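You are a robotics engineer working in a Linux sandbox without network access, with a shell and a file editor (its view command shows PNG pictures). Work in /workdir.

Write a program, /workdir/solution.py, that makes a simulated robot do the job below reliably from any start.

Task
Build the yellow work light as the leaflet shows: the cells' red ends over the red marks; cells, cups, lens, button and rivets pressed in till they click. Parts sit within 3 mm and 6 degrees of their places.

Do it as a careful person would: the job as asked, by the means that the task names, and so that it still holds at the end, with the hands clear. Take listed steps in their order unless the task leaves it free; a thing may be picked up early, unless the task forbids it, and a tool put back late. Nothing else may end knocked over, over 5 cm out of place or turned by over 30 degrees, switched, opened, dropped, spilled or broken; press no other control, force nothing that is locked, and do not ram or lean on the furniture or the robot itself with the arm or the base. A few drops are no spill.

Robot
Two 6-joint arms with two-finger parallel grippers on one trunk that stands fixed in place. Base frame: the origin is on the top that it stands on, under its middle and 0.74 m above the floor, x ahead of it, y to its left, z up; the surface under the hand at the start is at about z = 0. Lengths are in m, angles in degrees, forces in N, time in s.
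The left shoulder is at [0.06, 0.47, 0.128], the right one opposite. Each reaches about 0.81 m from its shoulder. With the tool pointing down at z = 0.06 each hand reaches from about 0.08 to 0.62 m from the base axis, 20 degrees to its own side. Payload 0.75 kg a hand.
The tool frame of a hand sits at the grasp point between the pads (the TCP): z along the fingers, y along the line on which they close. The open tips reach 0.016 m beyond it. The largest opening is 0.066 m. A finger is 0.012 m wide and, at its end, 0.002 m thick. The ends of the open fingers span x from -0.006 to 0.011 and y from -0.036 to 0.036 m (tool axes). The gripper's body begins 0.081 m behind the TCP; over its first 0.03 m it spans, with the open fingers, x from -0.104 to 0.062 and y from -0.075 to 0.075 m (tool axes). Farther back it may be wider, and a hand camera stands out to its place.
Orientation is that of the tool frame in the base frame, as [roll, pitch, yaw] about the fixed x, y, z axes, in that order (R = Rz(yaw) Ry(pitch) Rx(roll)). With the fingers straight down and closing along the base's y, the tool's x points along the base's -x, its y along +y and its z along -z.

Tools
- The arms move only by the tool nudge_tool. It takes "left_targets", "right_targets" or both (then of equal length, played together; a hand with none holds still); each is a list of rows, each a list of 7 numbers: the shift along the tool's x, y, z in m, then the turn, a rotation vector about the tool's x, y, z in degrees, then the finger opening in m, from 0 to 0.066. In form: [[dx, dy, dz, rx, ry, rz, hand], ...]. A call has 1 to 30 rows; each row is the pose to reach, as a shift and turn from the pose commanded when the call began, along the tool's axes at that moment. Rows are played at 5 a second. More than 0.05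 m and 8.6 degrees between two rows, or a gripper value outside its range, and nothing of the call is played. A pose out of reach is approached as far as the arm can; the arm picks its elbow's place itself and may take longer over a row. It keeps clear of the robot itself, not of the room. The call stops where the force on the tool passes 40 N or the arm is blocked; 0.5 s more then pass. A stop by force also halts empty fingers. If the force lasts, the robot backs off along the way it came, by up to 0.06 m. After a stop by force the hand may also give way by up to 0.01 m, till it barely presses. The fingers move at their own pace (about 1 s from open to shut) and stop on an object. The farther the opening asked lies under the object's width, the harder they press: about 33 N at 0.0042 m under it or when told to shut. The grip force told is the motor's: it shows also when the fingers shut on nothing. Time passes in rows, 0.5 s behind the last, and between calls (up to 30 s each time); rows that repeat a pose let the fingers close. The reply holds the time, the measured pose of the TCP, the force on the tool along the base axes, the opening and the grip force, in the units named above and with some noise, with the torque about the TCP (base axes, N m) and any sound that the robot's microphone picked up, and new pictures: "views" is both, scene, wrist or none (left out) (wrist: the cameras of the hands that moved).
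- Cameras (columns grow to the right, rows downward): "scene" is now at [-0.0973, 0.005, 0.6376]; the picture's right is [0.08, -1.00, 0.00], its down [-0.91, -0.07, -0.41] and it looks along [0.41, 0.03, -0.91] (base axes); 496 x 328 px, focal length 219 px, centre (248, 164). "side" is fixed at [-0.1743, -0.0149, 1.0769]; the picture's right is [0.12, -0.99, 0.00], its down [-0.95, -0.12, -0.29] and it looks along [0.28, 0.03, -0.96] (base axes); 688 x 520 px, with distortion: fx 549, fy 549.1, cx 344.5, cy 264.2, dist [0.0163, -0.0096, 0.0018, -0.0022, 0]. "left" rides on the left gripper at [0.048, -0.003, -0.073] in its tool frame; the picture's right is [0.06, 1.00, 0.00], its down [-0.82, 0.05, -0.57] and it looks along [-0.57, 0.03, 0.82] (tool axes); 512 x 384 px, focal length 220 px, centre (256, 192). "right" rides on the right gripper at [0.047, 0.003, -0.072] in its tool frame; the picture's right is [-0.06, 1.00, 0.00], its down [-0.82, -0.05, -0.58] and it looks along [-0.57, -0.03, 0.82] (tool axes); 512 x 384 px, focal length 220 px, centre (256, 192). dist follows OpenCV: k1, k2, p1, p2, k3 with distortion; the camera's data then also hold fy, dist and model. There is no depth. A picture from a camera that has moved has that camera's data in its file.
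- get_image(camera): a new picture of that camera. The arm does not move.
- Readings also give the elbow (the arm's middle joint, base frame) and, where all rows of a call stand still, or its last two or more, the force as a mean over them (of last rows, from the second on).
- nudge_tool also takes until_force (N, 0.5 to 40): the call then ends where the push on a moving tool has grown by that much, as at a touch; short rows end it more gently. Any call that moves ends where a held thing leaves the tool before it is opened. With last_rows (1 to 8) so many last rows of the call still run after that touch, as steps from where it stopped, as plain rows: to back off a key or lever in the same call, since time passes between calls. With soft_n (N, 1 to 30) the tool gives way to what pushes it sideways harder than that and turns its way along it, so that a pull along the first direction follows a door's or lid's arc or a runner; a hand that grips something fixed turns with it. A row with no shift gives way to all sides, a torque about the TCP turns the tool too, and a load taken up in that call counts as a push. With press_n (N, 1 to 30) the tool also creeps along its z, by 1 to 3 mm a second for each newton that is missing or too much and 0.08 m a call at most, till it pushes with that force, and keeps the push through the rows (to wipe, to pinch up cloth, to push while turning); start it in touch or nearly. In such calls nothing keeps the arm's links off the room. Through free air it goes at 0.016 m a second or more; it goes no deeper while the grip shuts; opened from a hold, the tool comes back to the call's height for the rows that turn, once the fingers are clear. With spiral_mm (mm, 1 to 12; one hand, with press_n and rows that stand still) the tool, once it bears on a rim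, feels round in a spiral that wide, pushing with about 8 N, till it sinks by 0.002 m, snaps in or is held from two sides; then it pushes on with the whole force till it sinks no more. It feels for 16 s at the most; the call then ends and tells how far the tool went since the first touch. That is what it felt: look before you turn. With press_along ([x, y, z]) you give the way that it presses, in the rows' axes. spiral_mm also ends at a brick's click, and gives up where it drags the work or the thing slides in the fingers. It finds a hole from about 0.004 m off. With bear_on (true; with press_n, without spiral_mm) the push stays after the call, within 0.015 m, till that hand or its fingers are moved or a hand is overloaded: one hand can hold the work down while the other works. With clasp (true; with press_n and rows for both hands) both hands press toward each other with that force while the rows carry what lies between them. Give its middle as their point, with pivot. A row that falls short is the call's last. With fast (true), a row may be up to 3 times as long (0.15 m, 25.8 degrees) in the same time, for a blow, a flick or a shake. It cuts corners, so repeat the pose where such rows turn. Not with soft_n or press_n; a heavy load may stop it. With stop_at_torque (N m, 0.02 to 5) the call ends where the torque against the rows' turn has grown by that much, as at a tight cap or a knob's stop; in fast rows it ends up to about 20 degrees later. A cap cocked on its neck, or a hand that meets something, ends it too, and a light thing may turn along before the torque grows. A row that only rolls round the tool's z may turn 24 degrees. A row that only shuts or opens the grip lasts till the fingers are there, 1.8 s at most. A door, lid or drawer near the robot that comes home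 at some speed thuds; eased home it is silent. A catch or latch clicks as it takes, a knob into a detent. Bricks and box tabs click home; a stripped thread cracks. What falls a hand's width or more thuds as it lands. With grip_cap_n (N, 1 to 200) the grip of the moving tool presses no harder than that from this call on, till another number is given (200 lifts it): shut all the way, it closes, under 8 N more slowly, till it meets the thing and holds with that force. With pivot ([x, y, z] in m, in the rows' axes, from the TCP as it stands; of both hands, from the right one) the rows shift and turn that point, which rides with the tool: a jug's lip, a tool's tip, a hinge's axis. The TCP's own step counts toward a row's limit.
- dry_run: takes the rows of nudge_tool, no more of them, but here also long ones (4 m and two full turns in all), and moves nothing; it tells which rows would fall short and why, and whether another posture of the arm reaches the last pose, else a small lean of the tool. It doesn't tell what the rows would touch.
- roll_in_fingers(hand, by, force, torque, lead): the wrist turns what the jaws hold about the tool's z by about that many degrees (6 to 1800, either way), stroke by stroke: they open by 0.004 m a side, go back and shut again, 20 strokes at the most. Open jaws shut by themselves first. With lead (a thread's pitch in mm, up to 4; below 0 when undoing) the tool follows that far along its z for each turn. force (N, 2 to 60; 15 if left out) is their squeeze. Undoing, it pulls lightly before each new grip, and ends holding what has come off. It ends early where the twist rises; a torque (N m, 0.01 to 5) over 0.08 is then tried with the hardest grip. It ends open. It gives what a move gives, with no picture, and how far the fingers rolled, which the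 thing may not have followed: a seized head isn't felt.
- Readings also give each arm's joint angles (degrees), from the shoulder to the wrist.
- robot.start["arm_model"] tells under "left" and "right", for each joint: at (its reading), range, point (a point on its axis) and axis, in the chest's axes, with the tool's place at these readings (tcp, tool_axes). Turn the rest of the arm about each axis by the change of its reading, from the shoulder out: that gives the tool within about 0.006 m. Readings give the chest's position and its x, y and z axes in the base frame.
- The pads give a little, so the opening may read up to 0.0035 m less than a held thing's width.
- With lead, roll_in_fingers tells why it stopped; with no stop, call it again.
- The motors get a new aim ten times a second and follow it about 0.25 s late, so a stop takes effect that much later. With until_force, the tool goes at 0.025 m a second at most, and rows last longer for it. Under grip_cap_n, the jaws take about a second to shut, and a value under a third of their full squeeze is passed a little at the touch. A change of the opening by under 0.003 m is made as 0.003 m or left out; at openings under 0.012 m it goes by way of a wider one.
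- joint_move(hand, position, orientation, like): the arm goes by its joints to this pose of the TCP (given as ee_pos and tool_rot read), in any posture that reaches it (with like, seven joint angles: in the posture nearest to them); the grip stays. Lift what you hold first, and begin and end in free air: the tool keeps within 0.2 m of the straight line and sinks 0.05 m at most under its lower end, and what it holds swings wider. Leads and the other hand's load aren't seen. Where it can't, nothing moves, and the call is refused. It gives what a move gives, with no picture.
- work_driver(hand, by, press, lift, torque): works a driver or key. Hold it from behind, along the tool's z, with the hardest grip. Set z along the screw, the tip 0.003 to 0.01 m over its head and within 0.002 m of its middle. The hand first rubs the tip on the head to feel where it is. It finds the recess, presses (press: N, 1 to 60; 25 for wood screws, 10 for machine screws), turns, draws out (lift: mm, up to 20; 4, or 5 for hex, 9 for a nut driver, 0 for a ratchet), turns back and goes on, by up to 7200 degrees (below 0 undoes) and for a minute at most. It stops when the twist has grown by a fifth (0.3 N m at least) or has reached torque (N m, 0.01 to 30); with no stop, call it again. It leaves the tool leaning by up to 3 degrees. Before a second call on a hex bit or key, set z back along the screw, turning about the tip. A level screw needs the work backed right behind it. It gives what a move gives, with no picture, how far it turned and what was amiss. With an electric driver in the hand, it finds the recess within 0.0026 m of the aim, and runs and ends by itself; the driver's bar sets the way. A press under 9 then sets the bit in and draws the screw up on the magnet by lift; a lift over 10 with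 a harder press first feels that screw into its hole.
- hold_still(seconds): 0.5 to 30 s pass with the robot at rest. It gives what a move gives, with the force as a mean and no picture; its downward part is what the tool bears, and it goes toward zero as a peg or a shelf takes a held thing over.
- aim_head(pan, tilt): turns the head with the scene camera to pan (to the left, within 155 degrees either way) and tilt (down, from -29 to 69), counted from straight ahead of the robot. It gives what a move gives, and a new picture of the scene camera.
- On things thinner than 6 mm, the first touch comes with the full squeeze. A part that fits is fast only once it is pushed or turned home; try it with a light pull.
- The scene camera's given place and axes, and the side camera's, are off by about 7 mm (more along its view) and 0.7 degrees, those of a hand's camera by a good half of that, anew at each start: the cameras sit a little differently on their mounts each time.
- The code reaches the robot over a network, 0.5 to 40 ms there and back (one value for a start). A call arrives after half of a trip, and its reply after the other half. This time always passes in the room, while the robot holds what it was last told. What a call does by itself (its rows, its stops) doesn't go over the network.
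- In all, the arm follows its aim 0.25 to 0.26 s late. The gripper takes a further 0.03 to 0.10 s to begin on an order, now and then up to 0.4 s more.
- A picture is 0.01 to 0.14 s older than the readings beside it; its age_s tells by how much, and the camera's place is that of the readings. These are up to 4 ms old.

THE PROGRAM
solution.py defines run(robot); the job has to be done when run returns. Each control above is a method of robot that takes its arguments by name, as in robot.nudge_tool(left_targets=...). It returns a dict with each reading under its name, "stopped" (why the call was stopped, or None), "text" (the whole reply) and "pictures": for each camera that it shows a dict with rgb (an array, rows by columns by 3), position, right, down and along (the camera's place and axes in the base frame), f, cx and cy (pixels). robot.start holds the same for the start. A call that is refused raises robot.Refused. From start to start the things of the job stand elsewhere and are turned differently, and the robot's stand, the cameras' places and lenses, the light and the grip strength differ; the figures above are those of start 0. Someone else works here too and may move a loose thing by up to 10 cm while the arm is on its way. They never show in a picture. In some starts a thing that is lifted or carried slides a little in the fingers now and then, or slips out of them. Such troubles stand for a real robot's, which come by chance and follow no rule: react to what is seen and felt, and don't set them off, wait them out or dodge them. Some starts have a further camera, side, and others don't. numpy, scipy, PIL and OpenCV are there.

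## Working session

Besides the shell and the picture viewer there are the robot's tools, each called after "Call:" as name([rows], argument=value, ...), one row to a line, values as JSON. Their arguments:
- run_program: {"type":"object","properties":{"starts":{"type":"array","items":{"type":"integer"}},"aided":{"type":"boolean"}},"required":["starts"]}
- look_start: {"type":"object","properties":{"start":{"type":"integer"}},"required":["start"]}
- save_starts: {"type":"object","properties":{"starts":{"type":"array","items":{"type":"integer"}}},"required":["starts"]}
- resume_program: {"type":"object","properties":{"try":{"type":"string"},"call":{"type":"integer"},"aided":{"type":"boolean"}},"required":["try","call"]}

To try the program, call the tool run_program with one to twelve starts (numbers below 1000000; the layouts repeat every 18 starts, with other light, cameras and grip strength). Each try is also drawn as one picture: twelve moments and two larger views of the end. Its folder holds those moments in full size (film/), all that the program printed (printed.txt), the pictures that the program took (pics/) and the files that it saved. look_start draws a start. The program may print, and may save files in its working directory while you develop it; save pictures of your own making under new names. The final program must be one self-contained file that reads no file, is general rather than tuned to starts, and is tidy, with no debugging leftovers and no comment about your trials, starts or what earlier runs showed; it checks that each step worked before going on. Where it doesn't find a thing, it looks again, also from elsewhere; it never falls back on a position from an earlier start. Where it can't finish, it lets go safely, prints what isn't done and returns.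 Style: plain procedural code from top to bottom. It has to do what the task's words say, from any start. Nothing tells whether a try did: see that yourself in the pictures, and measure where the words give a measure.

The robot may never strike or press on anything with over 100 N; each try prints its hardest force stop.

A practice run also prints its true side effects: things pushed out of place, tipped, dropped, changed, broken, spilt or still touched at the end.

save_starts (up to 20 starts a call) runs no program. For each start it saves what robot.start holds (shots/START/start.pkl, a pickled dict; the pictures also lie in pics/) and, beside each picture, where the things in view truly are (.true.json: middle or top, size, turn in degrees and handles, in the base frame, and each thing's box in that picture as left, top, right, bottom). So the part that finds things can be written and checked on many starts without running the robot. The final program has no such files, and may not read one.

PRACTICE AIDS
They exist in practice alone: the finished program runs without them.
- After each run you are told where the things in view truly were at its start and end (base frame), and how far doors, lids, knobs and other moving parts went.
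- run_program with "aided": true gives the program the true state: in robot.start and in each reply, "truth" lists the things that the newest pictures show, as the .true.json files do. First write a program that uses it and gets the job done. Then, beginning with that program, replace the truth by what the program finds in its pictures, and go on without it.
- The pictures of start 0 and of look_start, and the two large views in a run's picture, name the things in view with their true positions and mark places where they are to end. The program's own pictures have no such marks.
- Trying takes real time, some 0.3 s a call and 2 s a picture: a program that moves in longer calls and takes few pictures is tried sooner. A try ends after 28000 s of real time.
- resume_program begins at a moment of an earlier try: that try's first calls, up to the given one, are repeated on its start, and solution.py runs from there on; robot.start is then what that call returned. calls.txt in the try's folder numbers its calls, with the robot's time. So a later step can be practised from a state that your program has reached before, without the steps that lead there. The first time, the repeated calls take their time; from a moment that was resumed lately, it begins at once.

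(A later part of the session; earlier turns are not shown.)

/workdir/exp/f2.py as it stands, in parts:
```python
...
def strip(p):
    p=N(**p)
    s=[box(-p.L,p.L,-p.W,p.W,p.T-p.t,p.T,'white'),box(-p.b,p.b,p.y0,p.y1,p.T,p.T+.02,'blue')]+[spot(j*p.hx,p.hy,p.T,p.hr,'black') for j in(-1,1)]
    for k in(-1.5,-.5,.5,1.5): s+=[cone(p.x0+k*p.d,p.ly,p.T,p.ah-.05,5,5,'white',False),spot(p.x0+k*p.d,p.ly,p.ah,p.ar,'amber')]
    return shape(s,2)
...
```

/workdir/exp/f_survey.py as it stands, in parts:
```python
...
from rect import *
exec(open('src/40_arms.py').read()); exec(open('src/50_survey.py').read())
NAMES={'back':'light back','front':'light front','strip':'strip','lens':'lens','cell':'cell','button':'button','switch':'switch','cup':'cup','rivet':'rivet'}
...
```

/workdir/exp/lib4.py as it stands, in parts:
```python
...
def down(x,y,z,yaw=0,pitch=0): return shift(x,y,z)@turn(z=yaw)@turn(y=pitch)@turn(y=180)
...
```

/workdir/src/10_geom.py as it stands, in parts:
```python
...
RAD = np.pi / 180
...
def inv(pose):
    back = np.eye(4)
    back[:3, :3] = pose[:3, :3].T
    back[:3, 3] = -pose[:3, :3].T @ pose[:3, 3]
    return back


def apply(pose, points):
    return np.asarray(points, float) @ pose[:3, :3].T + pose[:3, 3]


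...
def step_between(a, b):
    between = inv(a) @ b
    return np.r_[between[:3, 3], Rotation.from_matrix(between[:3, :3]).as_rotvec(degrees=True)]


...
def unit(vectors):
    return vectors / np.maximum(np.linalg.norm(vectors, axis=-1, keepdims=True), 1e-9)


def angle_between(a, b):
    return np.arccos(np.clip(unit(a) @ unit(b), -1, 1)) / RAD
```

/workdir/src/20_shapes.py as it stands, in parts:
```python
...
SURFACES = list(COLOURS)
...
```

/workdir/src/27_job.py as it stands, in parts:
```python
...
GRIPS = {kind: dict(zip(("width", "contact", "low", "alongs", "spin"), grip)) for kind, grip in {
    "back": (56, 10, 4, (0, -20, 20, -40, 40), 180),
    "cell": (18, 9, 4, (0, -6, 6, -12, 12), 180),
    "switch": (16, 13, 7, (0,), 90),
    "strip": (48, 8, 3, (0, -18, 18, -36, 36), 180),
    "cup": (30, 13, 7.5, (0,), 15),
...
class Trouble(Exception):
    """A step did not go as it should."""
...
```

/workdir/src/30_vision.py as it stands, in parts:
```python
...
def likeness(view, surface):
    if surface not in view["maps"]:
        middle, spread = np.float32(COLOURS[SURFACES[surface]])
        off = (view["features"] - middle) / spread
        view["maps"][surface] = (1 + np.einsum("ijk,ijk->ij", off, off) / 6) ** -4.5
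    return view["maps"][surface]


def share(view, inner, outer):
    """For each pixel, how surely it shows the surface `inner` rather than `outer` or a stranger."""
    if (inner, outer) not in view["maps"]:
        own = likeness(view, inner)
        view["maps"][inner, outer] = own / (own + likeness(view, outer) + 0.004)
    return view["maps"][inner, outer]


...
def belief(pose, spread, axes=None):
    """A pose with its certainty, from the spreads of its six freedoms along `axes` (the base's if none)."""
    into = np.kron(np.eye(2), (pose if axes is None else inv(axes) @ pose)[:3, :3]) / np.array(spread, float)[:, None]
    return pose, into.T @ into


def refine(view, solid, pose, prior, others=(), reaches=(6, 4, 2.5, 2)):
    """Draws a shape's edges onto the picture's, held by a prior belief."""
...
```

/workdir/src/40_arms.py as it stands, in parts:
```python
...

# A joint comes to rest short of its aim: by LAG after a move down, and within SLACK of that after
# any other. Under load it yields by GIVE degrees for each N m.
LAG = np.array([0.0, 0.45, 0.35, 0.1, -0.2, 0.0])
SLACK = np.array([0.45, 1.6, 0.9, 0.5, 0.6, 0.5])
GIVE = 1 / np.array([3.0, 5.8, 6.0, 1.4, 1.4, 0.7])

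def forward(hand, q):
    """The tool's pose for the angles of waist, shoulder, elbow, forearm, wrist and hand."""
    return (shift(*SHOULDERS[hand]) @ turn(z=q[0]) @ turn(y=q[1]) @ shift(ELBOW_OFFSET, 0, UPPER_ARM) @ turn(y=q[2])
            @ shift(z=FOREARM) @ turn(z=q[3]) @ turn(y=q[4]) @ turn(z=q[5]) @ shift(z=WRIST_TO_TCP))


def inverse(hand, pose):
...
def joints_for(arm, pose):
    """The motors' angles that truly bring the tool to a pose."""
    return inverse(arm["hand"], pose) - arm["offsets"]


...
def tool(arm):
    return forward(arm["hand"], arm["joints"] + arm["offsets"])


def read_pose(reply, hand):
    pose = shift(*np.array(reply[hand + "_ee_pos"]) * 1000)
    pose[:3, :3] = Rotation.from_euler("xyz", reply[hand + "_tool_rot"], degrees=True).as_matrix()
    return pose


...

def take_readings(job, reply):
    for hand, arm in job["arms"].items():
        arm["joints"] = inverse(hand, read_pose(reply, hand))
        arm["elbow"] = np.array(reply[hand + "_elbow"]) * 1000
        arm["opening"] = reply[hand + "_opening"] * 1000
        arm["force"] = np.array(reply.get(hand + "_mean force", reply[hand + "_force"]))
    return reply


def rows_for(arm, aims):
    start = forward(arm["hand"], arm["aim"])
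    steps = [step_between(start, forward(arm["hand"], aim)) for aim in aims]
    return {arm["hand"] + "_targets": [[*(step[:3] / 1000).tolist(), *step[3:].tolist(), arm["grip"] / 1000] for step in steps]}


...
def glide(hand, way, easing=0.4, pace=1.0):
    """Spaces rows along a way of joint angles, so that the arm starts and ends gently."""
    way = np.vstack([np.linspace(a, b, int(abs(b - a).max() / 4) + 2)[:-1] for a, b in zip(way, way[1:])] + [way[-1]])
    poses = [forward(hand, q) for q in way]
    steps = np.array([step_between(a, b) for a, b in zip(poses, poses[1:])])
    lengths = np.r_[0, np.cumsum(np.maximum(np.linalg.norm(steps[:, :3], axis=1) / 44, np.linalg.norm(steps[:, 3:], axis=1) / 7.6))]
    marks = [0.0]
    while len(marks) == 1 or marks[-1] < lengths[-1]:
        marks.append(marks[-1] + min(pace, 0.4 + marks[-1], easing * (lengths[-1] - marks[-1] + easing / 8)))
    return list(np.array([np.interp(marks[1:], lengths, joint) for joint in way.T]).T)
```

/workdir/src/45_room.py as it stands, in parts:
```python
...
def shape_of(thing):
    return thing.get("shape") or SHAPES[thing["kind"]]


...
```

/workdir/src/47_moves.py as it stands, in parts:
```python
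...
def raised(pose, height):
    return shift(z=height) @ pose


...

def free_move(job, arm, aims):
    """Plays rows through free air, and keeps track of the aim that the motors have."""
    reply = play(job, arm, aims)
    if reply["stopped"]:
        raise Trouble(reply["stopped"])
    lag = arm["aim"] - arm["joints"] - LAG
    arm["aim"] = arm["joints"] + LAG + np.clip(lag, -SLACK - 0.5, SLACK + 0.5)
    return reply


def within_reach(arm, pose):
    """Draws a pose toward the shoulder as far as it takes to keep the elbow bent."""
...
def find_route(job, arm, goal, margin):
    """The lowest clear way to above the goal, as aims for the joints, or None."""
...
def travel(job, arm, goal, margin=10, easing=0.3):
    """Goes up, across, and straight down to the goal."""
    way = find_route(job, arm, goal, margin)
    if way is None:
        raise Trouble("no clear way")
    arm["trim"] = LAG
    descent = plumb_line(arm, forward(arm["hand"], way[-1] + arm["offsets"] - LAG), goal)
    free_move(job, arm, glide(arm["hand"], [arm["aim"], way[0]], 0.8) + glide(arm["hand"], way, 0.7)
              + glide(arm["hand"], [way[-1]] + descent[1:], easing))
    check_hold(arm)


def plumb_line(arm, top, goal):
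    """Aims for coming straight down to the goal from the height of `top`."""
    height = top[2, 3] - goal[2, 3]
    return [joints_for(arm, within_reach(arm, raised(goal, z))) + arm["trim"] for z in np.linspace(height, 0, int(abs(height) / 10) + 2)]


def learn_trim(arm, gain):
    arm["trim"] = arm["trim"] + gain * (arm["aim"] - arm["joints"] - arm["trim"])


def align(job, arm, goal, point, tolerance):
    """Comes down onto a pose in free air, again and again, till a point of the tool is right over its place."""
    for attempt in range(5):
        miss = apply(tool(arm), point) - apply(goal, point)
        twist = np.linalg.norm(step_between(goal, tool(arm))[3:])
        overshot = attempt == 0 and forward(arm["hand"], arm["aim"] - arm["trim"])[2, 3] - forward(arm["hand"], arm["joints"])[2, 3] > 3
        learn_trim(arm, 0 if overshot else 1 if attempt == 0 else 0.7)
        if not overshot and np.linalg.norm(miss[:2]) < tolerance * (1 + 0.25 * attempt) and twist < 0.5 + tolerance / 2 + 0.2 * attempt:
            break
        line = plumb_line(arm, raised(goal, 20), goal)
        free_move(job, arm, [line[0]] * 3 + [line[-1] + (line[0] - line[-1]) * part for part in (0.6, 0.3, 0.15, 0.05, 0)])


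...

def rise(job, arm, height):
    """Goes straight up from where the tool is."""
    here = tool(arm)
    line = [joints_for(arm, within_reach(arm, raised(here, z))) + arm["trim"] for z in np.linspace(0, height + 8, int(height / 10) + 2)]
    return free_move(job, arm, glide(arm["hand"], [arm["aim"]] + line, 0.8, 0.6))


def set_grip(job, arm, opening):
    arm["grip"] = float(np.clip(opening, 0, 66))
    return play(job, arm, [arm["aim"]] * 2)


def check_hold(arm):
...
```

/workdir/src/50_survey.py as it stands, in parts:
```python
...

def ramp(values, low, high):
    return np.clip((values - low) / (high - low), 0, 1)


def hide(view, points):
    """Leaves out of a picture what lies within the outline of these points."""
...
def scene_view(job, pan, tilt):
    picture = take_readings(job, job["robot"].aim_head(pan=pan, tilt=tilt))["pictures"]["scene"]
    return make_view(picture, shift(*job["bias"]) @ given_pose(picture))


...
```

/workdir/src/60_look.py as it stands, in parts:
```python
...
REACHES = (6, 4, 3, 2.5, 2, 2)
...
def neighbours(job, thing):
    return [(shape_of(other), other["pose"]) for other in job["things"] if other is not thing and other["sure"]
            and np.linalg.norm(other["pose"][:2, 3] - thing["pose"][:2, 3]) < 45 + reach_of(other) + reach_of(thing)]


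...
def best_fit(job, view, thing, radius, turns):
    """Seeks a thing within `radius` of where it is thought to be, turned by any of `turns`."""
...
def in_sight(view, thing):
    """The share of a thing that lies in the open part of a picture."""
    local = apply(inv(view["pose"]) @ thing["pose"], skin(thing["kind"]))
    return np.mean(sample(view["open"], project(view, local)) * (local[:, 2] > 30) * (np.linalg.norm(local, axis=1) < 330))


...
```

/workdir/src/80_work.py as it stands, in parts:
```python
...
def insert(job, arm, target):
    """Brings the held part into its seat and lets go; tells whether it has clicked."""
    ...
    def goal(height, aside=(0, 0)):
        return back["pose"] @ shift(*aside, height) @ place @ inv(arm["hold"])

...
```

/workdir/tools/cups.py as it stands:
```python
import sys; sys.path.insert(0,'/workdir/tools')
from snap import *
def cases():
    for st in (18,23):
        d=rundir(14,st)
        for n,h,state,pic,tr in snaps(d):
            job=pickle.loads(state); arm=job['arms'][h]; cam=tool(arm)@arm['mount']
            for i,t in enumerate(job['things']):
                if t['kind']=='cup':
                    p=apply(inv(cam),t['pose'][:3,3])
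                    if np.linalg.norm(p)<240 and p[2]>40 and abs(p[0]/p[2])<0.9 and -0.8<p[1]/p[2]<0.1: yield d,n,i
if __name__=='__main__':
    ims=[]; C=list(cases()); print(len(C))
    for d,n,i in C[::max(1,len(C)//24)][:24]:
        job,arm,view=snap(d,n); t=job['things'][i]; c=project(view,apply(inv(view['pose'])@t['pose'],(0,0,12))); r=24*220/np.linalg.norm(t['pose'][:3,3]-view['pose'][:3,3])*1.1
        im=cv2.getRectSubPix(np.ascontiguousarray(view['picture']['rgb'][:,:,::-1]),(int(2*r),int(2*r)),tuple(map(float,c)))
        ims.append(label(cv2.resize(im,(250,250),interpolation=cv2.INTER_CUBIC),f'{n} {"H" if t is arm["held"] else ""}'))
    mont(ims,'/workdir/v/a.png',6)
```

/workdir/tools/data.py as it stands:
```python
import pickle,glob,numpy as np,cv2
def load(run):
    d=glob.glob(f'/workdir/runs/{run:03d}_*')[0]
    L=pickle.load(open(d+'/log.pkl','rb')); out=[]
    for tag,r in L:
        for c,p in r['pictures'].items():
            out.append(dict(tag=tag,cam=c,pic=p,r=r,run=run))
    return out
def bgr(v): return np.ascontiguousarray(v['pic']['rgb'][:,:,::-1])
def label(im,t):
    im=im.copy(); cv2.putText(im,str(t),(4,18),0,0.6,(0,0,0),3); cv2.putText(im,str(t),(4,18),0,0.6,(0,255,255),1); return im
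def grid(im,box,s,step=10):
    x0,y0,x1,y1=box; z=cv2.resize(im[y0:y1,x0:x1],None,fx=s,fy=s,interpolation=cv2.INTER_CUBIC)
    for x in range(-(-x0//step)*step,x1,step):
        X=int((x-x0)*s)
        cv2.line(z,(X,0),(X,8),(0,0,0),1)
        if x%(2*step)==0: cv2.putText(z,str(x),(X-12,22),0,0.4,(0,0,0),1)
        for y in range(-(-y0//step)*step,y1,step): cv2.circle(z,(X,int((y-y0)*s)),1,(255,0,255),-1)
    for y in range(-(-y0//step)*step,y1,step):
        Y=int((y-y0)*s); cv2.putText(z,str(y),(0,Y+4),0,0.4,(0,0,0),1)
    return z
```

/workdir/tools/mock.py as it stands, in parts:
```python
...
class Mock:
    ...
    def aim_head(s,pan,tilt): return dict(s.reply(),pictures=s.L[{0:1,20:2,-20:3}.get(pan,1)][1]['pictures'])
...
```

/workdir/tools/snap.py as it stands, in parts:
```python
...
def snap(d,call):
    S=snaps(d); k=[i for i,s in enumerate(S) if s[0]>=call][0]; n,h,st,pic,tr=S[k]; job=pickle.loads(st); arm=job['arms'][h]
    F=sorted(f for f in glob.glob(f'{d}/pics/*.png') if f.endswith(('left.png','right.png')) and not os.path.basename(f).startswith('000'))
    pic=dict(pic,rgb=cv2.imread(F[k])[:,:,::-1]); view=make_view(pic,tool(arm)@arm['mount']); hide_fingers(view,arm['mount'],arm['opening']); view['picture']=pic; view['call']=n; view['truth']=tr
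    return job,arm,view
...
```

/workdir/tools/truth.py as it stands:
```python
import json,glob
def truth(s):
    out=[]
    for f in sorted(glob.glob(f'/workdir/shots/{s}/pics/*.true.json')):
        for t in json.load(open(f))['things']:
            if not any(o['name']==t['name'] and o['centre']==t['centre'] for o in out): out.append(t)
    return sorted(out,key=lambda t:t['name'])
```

View /workdir/v/a.png

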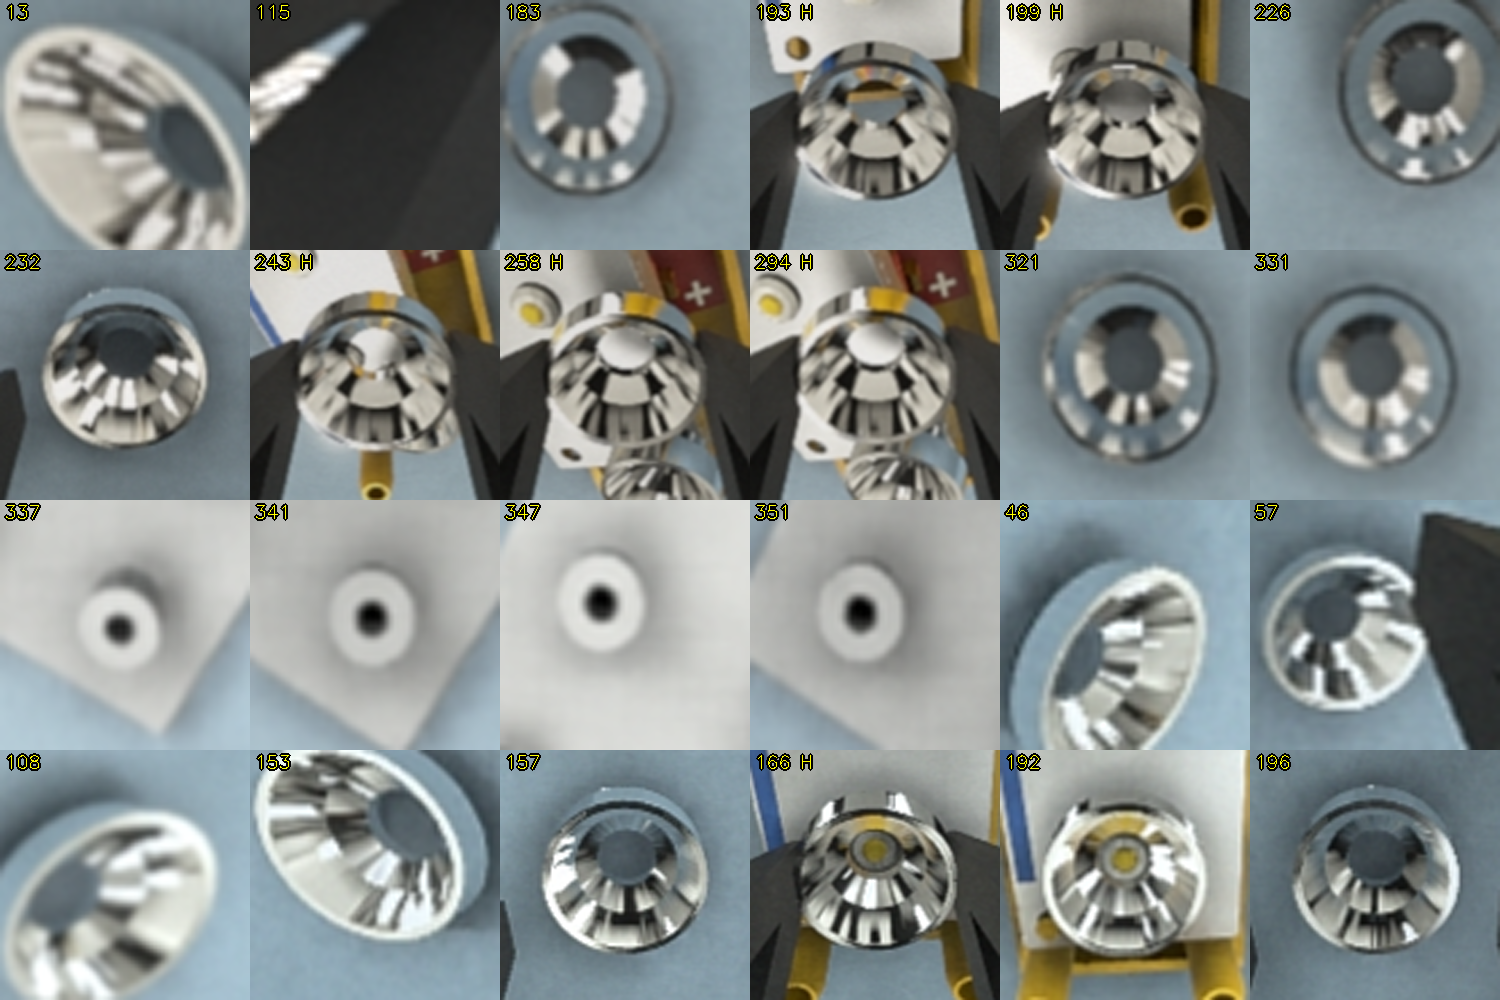

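```bash
cd /workdir && python3 - <<'EOF'
import re
def sub(f, a, b, n=1):
    s=open(f).read(); assert s.count(a)>=1, (f,a); open(f,'w').write(s.replace(a,b) if n==0 else s.replace(a,b,n))
sub('src/30_vision.py','''def share(view, inner, outer):
    """For each pixel, how surely it shows the surface `inner` rather than `outer` or a stranger."""
    if (inner, outer) not in view["maps"]:
        own = likeness(view, inner)
        view["maps"][inner, outer] = own / (own + likeness(view, outer) + 0.004)
    return view["maps"][inner, outer]
''','''def glitter(view):
    """Chrome has no colour of its own; it shows as a patch full of small edges."""
    slope = np.hypot(*np.gradient(view["features"][..., 0]))
    grain = np.percentile(slope, 35)
    busy = ramp(slope, 3 * grain + 0.01, 5 * grain + 0.035)
    return cv2.morphologyEx(np.float32(busy), cv2.MORPH_CLOSE, cv2.getStructuringElement(cv2.MORPH_ELLIPSE, (9, 9)))


def share(view, inner, outer):
    """For each pixel, how surely it shows the surface `inner` rather than `outer` or a stranger."""
    if (inner, outer) not in view["maps"]:
        own = likeness(view, inner)
        chrome = SURFACES[inner] == "chrome"
        view["maps"][inner, outer] = glitter(view) if chrome else own / (own + likeness(view, outer) + 0.004)
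    return view["maps"][inner, outer]
''')
sub('src/50_survey.py','''def ramp(values, low, high):
    return np.clip((values - low) / (high - low), 0, 1)


''','')
sub('src/10_geom.py','''def angle_between(a, b):
    return np.arccos(np.clip(unit(a) @ unit(b), -1, 1)) / RAD
''','''def ramp(values, low, high):
    return np.clip((values - low) / (high - low), 0, 1)
''')
EOF
grep -n angle_between src/*.py tools/*.py | head -3
cat > /tmp/t.py <<'EOF'
import sys; sys.path.insert(0,'/workdir/tools')
from cups import *
C=list(cases())
g=globals(); new=g['share']
def old(view, inner, outer):
    own = likeness(view, inner); return own / (own + likeness(view, outer) + 0.004)
def both(view, inner, outer):
    if SURFACES[inner]!='chrome': return old(view,inner,outer)
    return 0.5*(old(view,inner,outer)+glitter(view))
import snap as S
for d,n,i in C[::2]:
    job,arm,view=snap(d,n); t=job['things'][i]; out=[]
    if in_sight(view,t)<0.7: continue
    for f in (old,new,both):
        S.share=f; view['maps']={}
        if t is arm['held']:
            prior=belief(tool(arm) @ arm["hold"], (2, 0.25, 1.5, 0.5, 2, 0.5), tool(arm)); r=refine(view,shape_of(t),prior[0],prior,neighbours(job,t),REACHES); out.append('s%.2f n%2.0f %s'%(r['score'],r['count'],np.round((inv(tool(arm))@r['pose'])[:3,3],1)))
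        else:
            r=best_fit(job,view,t,28,(0,)); out.append('s%.2f n%2.0f %s'%(r['score'],r['count'],np.round(r['pose'][:3,3],1)))
    print(d[-2:],n,'H' if t is arm['held'] else ' ',' | '.join(out))
EOF
python3 /tmp/t.py | sed 's/  */ /g'
```

```text
18 13 s0.98 n50 [ 418.2 -107.5 0.1] | s0.51 n26 [ 418.3 -107.6 0.1] | s0.98 n50 [ 418.2 -107.5 0.1]
18 183 s0.59 n31 [ 185.8 -350.5 0.1] | s0.83 n44 [ 185.9 -350.4 -0.1] | s0.81 n43 [ 185.8 -350.4 -0. ]
18 190 H s0.78 n37 [ 2.7 -0. 23.8] | s0.71 n34 [ 2.7 -0. 23.8] | s0.82 n39 [ 2.7 -0. 23.8]
18 195 H s0.61 n29 [ 2.6 -0. 23.9] | s0.41 n19 [ 2.7 0. 23.8] | s0.60 n29 [ 2.6 -0. 24. ]
18 224 s0.64 n 7 [153.7 -64.9 0. ] | s0.00 n10 [178.7 -56. -0. ] | s0.76 n 9 [153.5 -65.1 0. ]
18 228 s0.29 n12 [ 38.1 -258.1 -0. ] | s0.69 n28 [ 43.5 -256.5 0.1] | s0.64 n26 [ 43.5 -256.6 0.1]
18 232 s0.93 n58 [ 467. -353.9 -0.1] | s0.57 n36 [ 466.9 -353.9 -0.1] | s0.88 n55 [ 467. -353.9 -0.1]
18 321 s0.62 n33 [ 419.6 -107.7 -0.1] | s0.89 n48 [ 419.6 -107.6 -0.1] | s0.89 n48 [ 419.6 -107.7 -0.1]
18 329 s0.37 n20 [ 418.7 -107.5 -0. ] | s0.92 n49 [ 419.4 -107.3 -0. ] | s0.91 n49 [ 419.4 -107.3 -0. ]
18 335 s0.21 n10 [265.5 178. 6. ] | s0.38 n17 [272.7 177.1 6. ] | s0.38 n17 [272.8 177.8 5.9]
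18 337 s0.23 n 8 [266.3 176.9 6. ] | s0.46 n16 [273. 176.6 5.9] | s0.46 n16 [272.9 176.7 5.8]
18 339 s0.19 n11 [265.7 173.7 6. ] | s0.28 n15 [271.7 169.9 5.7] | s0.28 n15 [273.2 173.5 6.2]
18 345 s0.11 n 7 [220.9 218.7 6. ] | s0.13 n 7 [227.2 221.5 6. ] | s0.14 n 9 [218.3 221.6 5.8]
18 347 s0.13 n 3 [228.6 196.2 6. ] | s0.26 n 9 [215. 216.8 6. ] | s0.15 n 5 [229.1 221.8 6. ]
18 349 s0.04 n 3 [227.2 184.9 6. ] | s0.22 n13 [216.9 175.4 6. ] | s0.15 n 9 [218.8 179.1 6. ]
23 34 s0.86 n42 [283.6 -95.4 -0.1] | s0.69 n34 [283.6 -95.3 -0.1] | s0.90 n44 [283.6 -95.4 -0.1]
23 46 s0.79 n31 [283.4 -97.6 0. ] | s0.61 n24 [283.4 -98. 0.1] | s0.79 n31 [283.4 -97.7 0. ]
23 54 s0.96 n35 [283.4 -95.3 0.1] | s0.63 n23 [283.8 -95.6 -0. ] | s0.97 n35 [283.5 -95.3 0.1]
23 95 s0.86 n49 [283.9 -95.9 0.1] | s0.50 n28 [283.9 -96.1 -0.1] | s0.86 n49 [283.9 -96. 0.1]
23 108 s0.85 n48 [283.8 -95.7 -0. ] | s0.51 n29 [283.8 -95.8 -0.1] | s0.85 n48 [283.8 -95.8 -0. ]
23 148 s0.99 n65 [283.7 -95.7 0. ] | s0.63 n41 [283.8 -95.8 -0. ] | s0.99 n65 [283.7 -95.7 0. ]
23 155 s0.96 n44 [ 182.7 -161.5 0.1] | s0.63 n29 [ 182.6 -161.3 -0. ] | s0.95 n43 [ 182.6 -161.5 0.1]
23 157 s0.90 n56 [ 208.6 -294.6 -0.1] | s0.71 n44 [ 208.5 -294.6 -0.1] | s0.86 n54 [ 208.6 -294.6 -0.1]
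23 192 s0.00 n18 [311.2 17.3 0.1] | s0.00 n10 [302.5 19.5 0. ] | s0.00 n15 [307.1 22.2 -0. ]
23 194 s0.70 n36 [ 183. -160.1 -0.1] | s0.93 n48 [ 183. -160. -0.1] | s0.94 n49 [ 183. -160. -0.1]
23 201 H s0.94 n43 [ 3.3 0. 23.6] | s0.76 n34 [ 3.3 0. 23.6] | s0.94 n42 [ 3.3 0. 23.6]
23 205 s0.98 n52 [284. -95.5 -0.1] | s0.55 n29 [283.9 -95.5 -0. ] | s0.98 n52 [284. -95.5 -0.1]
23 217 s0.99 n65 [283.7 -95.4 0.1] | s0.62 n40 [283.7 -95.4 0. ] | s0.99 n65 [283.7 -95.4 0.1]
23 219 s0.61 n32 [284.4 -96. -0.1] | s0.87 n46 [284.4 -96. -0. ] | s0.88 n47 [284.4 -96. -0.1]
23 243 s0.64 n32 [ 519.1 -262.6 -0.1] | s0.88 n44 [ 519.1 -262.6 -0. ] | s0.81 n41 [ 519.1 -262.6 -0.1]
```

```bash
cd /workdir && cat > tools/ed.py <<'EOF'
def sub(f, a, b):
    f='/workdir/src/'+f if not f.startswith(('/','tools')) else f
    s=open(f).read(); assert s.count(a)==1, (f,s.count(a),a[:80]); open(f,'w').write(s.replace(a,b))
def fn(f, name, new):
    """replace a top-level function"""
    import re
    f='/workdir/src/'+f; s=open(f).read()
    m=re.search(r'^def %s\(.*?(?=^\S|\Z)'%name, s, re.S|re.M); 
    m=re.search(r'^def %s\((?:.*\n)(?:(?:[ \t].*)?\n)*'%name, s, re.M); assert m,(f,name)
    tail='\n\n' if m.end()<len(s) else ''
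    open(f,'w').write(s[:m.start()]+(new.strip('\n')+'\n'+tail if new.strip() else '')+s[m.end():])
EOF
python3 - <<'EOF'
import sys; sys.path.insert(0,'/workdir/tools')
from ed import *
sub('30_vision.py','''        own = likeness(view, inner)
        chrome = SURFACES[inner] == "chrome"
        view["maps"][inner, outer] = glitter(view) if chrome else own / (own + likeness(view, outer) + 0.004)
''','''        own = likeness(view, inner)
        own = own / (own + likeness(view, outer) + 0.004)
        view["maps"][inner, outer] = (own + glitter(view)) / 2 if SURFACES[inner] == "chrome" else own
''')
sub('40_arms.py','''# A joint comes to rest short of its aim: by LAG after a move down, and within SLACK of that after
# any other. Under load it yields by GIVE degrees for each N m.
LAG = np.array([0.0, 0.45, 0.35, 0.1, -0.2, 0.0])
SLACK = np.array([0.45, 1.6, 0.9, 0.5, 0.6, 0.5])
GIVE''','''# Friction holds a joint while its aim stays in a band SLACK wide, whose middle lies SAG beyond the
# joint's angle. It rests at the band's edge after a RUN_UP, and about LAG short after a move down.
# Under load it yields by GIVE degrees for each N m.
SLACK = np.array([0.3, 1.5, 0.7, 0.24, 0.4, 0.34])
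SAG = np.array([0.0, -0.35, -0.05, 0.0, 0.05, 0.0])
RUN_UP = np.array([0.3, 0.7, 0.3, -0.6, -0.3, 0.5])
LAG = np.array([0.0, 0.4, 0.3, 0.0, -0.15, 0.0])
GIVE''')
fn('40_arms.py','take_readings','''
def call(job, control, **details):
    """Works one of the robot's controls and takes in its readings."""
    try:
        reply = getattr(job["robot"], control)(**details)
    except job["robot"].Refused as refusal:
        raise Trouble(refusal)
    take_readings(job, reply)
    return reply


def take_readings(job, reply):
    job["clicks"] += any(sound in str(reply.get("heard")) for sound in ("snap", "click"))
    for hand, arm in job["arms"].items():
        arm["joints"] = inverse(hand, read_pose(reply, hand))
        arm["posture"] = reply[hand + "_joint angles"]
        arm["elbow"] = np.array(reply[hand + "_elbow"]) * 1000
        arm["opening"] = reply[hand + "_opening"] * 1000
        arm["force"] = np.array(reply.get(hand + "_mean force", reply[hand + "_force"]))
''')
fn('40_arms.py','play','''
def row_lengths(hand, way):
    """The steps along a way of joint angles, as shares of the longest row."""
    poses = [forward(hand, q) for q in way]
    steps = np.array([step_between(a, b) for a, b in zip(poses, poses[1:])])
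    return np.maximum(np.linalg.norm(steps[:, :3], axis=1) / 44, np.linalg.norm(steps[:, 3:], axis=1) / 7.6)


def play(job, arm, aims, **options):
    """Sends the arm through aims for its joints, one to a row, till the last or till it is stopped."""
    way = [arm["aim"], *aims]
    aims = np.vstack([np.linspace(a, b, int(length / 1.08) + 2)[1:] for a, b, length in zip(way, aims, row_lengths(arm["hand"], way))])
    for part in np.array_split(aims, -(-len(aims) // 22)):
        reply = call(job, "nudge_tool", **rows_for(arm, part), **options)
        arm["aim"] = part[-1]
        if reply["stopped"]:
            arm.update(aim=arm["joints"], adrift=True)
            break
    return reply


def reset_aim(job, arm):
    """Gives the motors a known aim, since all rows count from it."""
    pose = forward(arm["hand"], arm["joints"])
    arm.update(aim=arm["joints"], adrift=False)
    call(job, "joint_move", hand=arm["hand"], position=(pose[:3, 3] / 1000).tolist(), like=list(arm["posture"]),
         orientation=Rotation.from_matrix(pose[:3, :3]).as_euler("xyz", degrees=True).tolist())
''')
sub('40_arms.py','''    poses = [forward(hand, q) for q in way]
    steps = np.array([step_between(a, b) for a, b in zip(poses, poses[1:])])
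    lengths = np.r_[0, np.cumsum(np.maximum(np.linalg.norm(steps[:, :3], axis=1) / 44, np.linalg.norm(steps[:, 3:], axis=1) / 7.6))]
''','''    lengths = np.r_[0, np.cumsum(row_lengths(hand, way))]
''')
sub('50_survey.py','''take_readings(job, job["robot"].aim_head(pan=pan, tilt=tilt))''','''call(job, "aim_head", pan=pan, tilt=tilt)''')
fn('47_moves.py','free_move','''
def free_move(job, arm, aims):
    """Plays rows through free air."""
    reply = play(job, arm, aims)
    if reply["stopped"]:
        raise Trouble(reply["stopped"])
    arm["adrift"] |= bool(np.any(abs(arm["aim"] - arm["joints"] - SAG) > SLACK / 2 + 0.9))
''')
fn('47_moves.py','travel','''
def travel(job, arm, goal, margin=10, easing=0.4):
    """Goes up, across, and straight down to the goal."""
    if arm["adrift"]:
        rise(job, arm, 15)
        reset_aim(job, arm)
    way = find_route(job, arm, goal, margin)
    if way is None:
        raise Trouble("no clear way")
    arm.update(sag=SAG, trim=LAG)
    descent = plumb_line(arm, forward(arm["hand"], way[-1] + arm["offsets"] - LAG), goal)
    free_move(job, arm, glide(arm["hand"], [arm["aim"], way[0]], 0.8) + glide(arm["hand"], way, 0.7)
              + glide(arm["hand"], [way[-1]] + descent[1:], easing))
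    check_hold(arm)
''')
fn('47_moves.py','learn_trim','''
def run_up(job, arm, goal):
    """Backs every joint off and brings it slowly onto a pose in free air, learning how far short it stays."""
    end = joints_for(arm, goal)
    descent = end - joints_for(arm, within_reach(arm, raised(goal, 7)))
    sides = np.sign(descent + RUN_UP / 5)
    run, aim = descent + sides * abs(RUN_UP), end + arm["sag"] + sides * SLACK / 2
    free_move(job, arm, [aim - run - sides * SLACK] * 2 + [aim - run * part for part in (1, 0.72, 0.46, 0.25, 0.1, 0.02, 0)])
    arm["sag"] = arm["sag"] + (0.9 if arm["sag"] is SAG else 0.6) * (end - arm["joints"])
    arm["trim"] = arm["sag"] + sides * SLACK / 2
''')
fn('47_moves.py','align','''
def align(job, arm, goal, point, tolerance):
    """Comes onto a pose again and again, till a point of the tool is right over its place."""
    for attempt in range(4):
        miss = apply(tool(arm), point) - apply(goal, point)
        twist = np.linalg.norm(step_between(goal, tool(arm))[3:])
        if max(np.linalg.norm(miss[:2]), abs(miss[2]) / 4, twist * 1.4) < tolerance * (1 + 0.2 * attempt):
            break
        run_up(job, arm, goal)
''')
fn('47_moves.py','lower','''
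def height_over(arm, goal):
    return tool(arm)[2, 3] - goal[2, 3]


def sink(job, arm, goal):
    """Goes straight down to the goal in short steps, for as long as the tool follows."""
    lag, clicks = 0.0, job["clicks"]
    while height_over(arm, goal) > 0.8:
        before = height_over(arm, goal)
        level = max(before - 6, 0) - lag
        start, end = arm["aim"], joints_for(arm, within_reach(arm, raised(goal, level))) + arm["trim"]
        reply = play(job, arm, [start + (end - start) * part for part in (0.4, 0.72, 0.92, 1)])
        lag = np.clip(0.7 * (height_over(arm, goal) - level), -1, 1.5)
        if reply["stopped"] or job["clicks"] > clicks or before - height_over(arm, goal) < 0.8:
            break
''')
fn('47_moves.py','rise','''
def rise(job, arm, height):
    """Goes straight up from where the tool is, each joint first taking up its slack."""
    here = tool(arm)
    line = np.array([joints_for(arm, within_reach(arm, raised(here, z))) for z in np.linspace(0, height, int(height / 10) + 2)])
    line += SAG + SLACK / 2 * np.clip((line[1] - line[0]) / 0.2, -1, 1)
    free_move(job, arm, [line[0]] + glide(arm["hand"], line, 0.8, 0.5))
''')
fn('47_moves.py','set_grip','''
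def set_grip(job, arm, opening):
    arm["grip"] = float(np.clip(opening, 0, 66))
    play(job, arm, [arm["aim"]] * 2)
''')
fn('47_moves.py','check_hold','''
def holding(arm):
    return abs(arm["opening"] + 1.5 - GRIPS[arm["held"]["kind"]]["width"]) < 4.5


def check_hold(arm):
    if arm["held"] and not holding(arm):
        raise Trouble("the %s is not in the fingers" % arm["held"]["kind"])
''')
EOF
python3 - <<'EOF'
import pickle
s=pickle.load(open('/workdir/shots/0/start.pkl','rb')) if __import__('os').path.exists('/workdir/shots/0/start.pkl') else None
print([k for k in s], s['left_joint angles'])
EOF
cat tools/mock.py
```

```text
['stopped', 'text', 'time', 'left_ee_pos', 'left_tool_rot', 'left_force', 'left_torque', 'left_opening', 'left_grasp_force', 'left_joint angles', 'left_elbow', 'right_ee_pos', 'right_tool_rot', 'right_force', 'right_torque', 'right_opening', 'right_grasp_force', 'right_joint angles', 'right_elbow', 'chest position', 'chest axes', 'head pan, tilt', 'pictures', 'arm_model'] [53.1, 21.8, 0.0, 63.1, 0.1, 96.0, 52.6]
"""Planner check with a perfect robot and perfect sight."""
import sys,glob,pickle,os,time
sys.path.insert(0,'/workdir/tools')
from truth import truth
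src=''.join(open(f).read() for f in sorted(glob.glob('/workdir/src/[0-9]*.py'))); exec(src)
np.set_printoptions(precision=0,suppress=True,linewidth=200)
NAMES={'back':'light back','front':'light front'}
class Mock:
    Refused=Exception
    def __init__(s,d):
        s.L=pickle.load(open(d+'/log.pkl','rb')); s.start=s.L[0][1]; s.cmd={h:read_pose(s.start,h) for h in SHOULDERS}; s.open={h:.066 for h in SHOULDERS}; s.t=0
    def reply(s):
        r={'stopped':None,'text':'click','heard':'snap','time':s.t}
        for h in SHOULDERS:
            q=inverse(h,s.cmd[h])-LAG; T=forward(h,q); r[h+'_ee_pos']=T[:3,3]/1000; r[h+'_tool_rot']=Rotation.from_matrix(T[:3,:3]).as_euler('xyz',degrees=True)
            a=s.job['arms'][h]; r[h+'_opening']=GRIPS[s.kind]['width']/1000 if s.open[h]==0 else s.open[h]; r[h+'_force']=[0,0,0]; r[h+'_grasp_force']=0
            r[h+'_elbow']=(shift(*SHOULDERS[h])@turn(z=q[0])@turn(y=q[1])@shift(ELBOW_OFFSET,0,UPPER_ARM))[:3,3]/1000
        return r
    def nudge_tool(s,**k):
        for h in SHOULDERS:
            rows=k.get(h+'_targets')
            if rows:
                P=[s.cmd[h]]+[stepped(s.cmd[h],np.array(r[:6])*[1000,1000,1000,1,1,1]) for r in rows]
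                for a,b in zip(P,P[1:]):
                    e=step_between(a,b); assert np.linalg.norm(e[:3])<50 and np.linalg.norm(e[3:])<8.6,('row too long',e)
                s.cmd[h]=P[-1]; s.open[h]=rows[-1][6]; s.t+=len(rows)/5+.5
        return s.reply()
    def dry_run(s,**k): return {'text':'every row is in reach'}
    def aim_head(s,pan,tilt): return dict(s.reply(),pictures=s.L[{0:1,20:2,-20:3}.get(pan,1)][1]['pictures'])
def main(d):
    global look,locate,find_hold,track_light,calibrate,locate_around,pick,plan,choose_site,recover,new_job
    R=Mock(d); n=int(d.split('start')[1]); tr=truth(n%18); out=[]
    def settle(job,thing):
        if thing.get('true') or thing['kind']=='stand': thing['sure']=True; return True
        c=[t for t in tr if NAMES.get(thing['kind'],thing['kind']) in t['name'] and not t.get('used')]
        if not c: return False
        t=min(c,key=lambda t:np.linalg.norm(np.array(t['centre'][:2])*1000-footing(thing)[:2,3]))
        if np.linalg.norm(np.array(t['centre'][:2])*1000-footing(thing)[:2,3])>35: return False
        t['used']=True; P=flat(t['centre'][0]*1000,t['centre'][1]*1000,t['yaw']+(90 if thing['kind']=='rivet' else 0))
        thing.update(pose=resting(job,thing['kind'],P@lying(thing['kind']))[0],sure=True,true=True); return True
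    look=lambda job,arm:{'pose':tool(arm)@arm['mount']}
    locate=lambda job,view,thing,wide=False:settle(job,thing)
    find_hold=lambda *a:True; track_light=lambda *a:True
    def locate_around(job,view,point):
        for t in job['things']:
            if np.linalg.norm(t['pose'][:2,3]-point[:2])<70+reach_of(t): settle(job,t)
    def calibrate(job,arm):
        take_turn(job,arm); look_at(job,arm,job['back'],215,30); settle(job,job['back'])
        V=viewpoints(job,arm,raised(job['back']['pose'],15)[:3,3],175,((0, 0), (22, 0), (-12, 0), (8, -20), (8, 20)),18); out.append(f'views{len(V)}')
        for g,_,_ in spread_out(V,6): travel(job,arm,g,15,.6)
        arm['known']=True; return True
    def pick(job,thing,choice,f=O['pick']):
        R.kind=thing['kind']; out.append(f"{thing['kind'][:3]}{choice['arm']['hand'][0].upper()}{choice['cost']:.0f}"); f(job,thing,choice)
    def recover(job,t,f=O['recover']): out.append(f'[{t}]'); f(job,t)
    def new_job(robot,f=O['new_job']): R.job=f(robot); return R.job
    t0=time.process_time()
    try: run(R)
    except Exception as e:
        import traceback; out.append(traceback.format_exc()[-400:])
    b=R.job['back']['pose']; print(n%18,f'sim{R.t:.0f} cpu{time.process_time()-t0:.0f}',np.r_[b[:2,3],heading(b[:,0])],' '.join(out),flush=True)
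O=dict(pick=pick,recover=recover,new_job=new_job)
if __name__=='__main__':
    for n in sys.argv[1:]: main(glob.glob(f'/workdir/runs/01[01]_start{int(n)+18}')[0])
```

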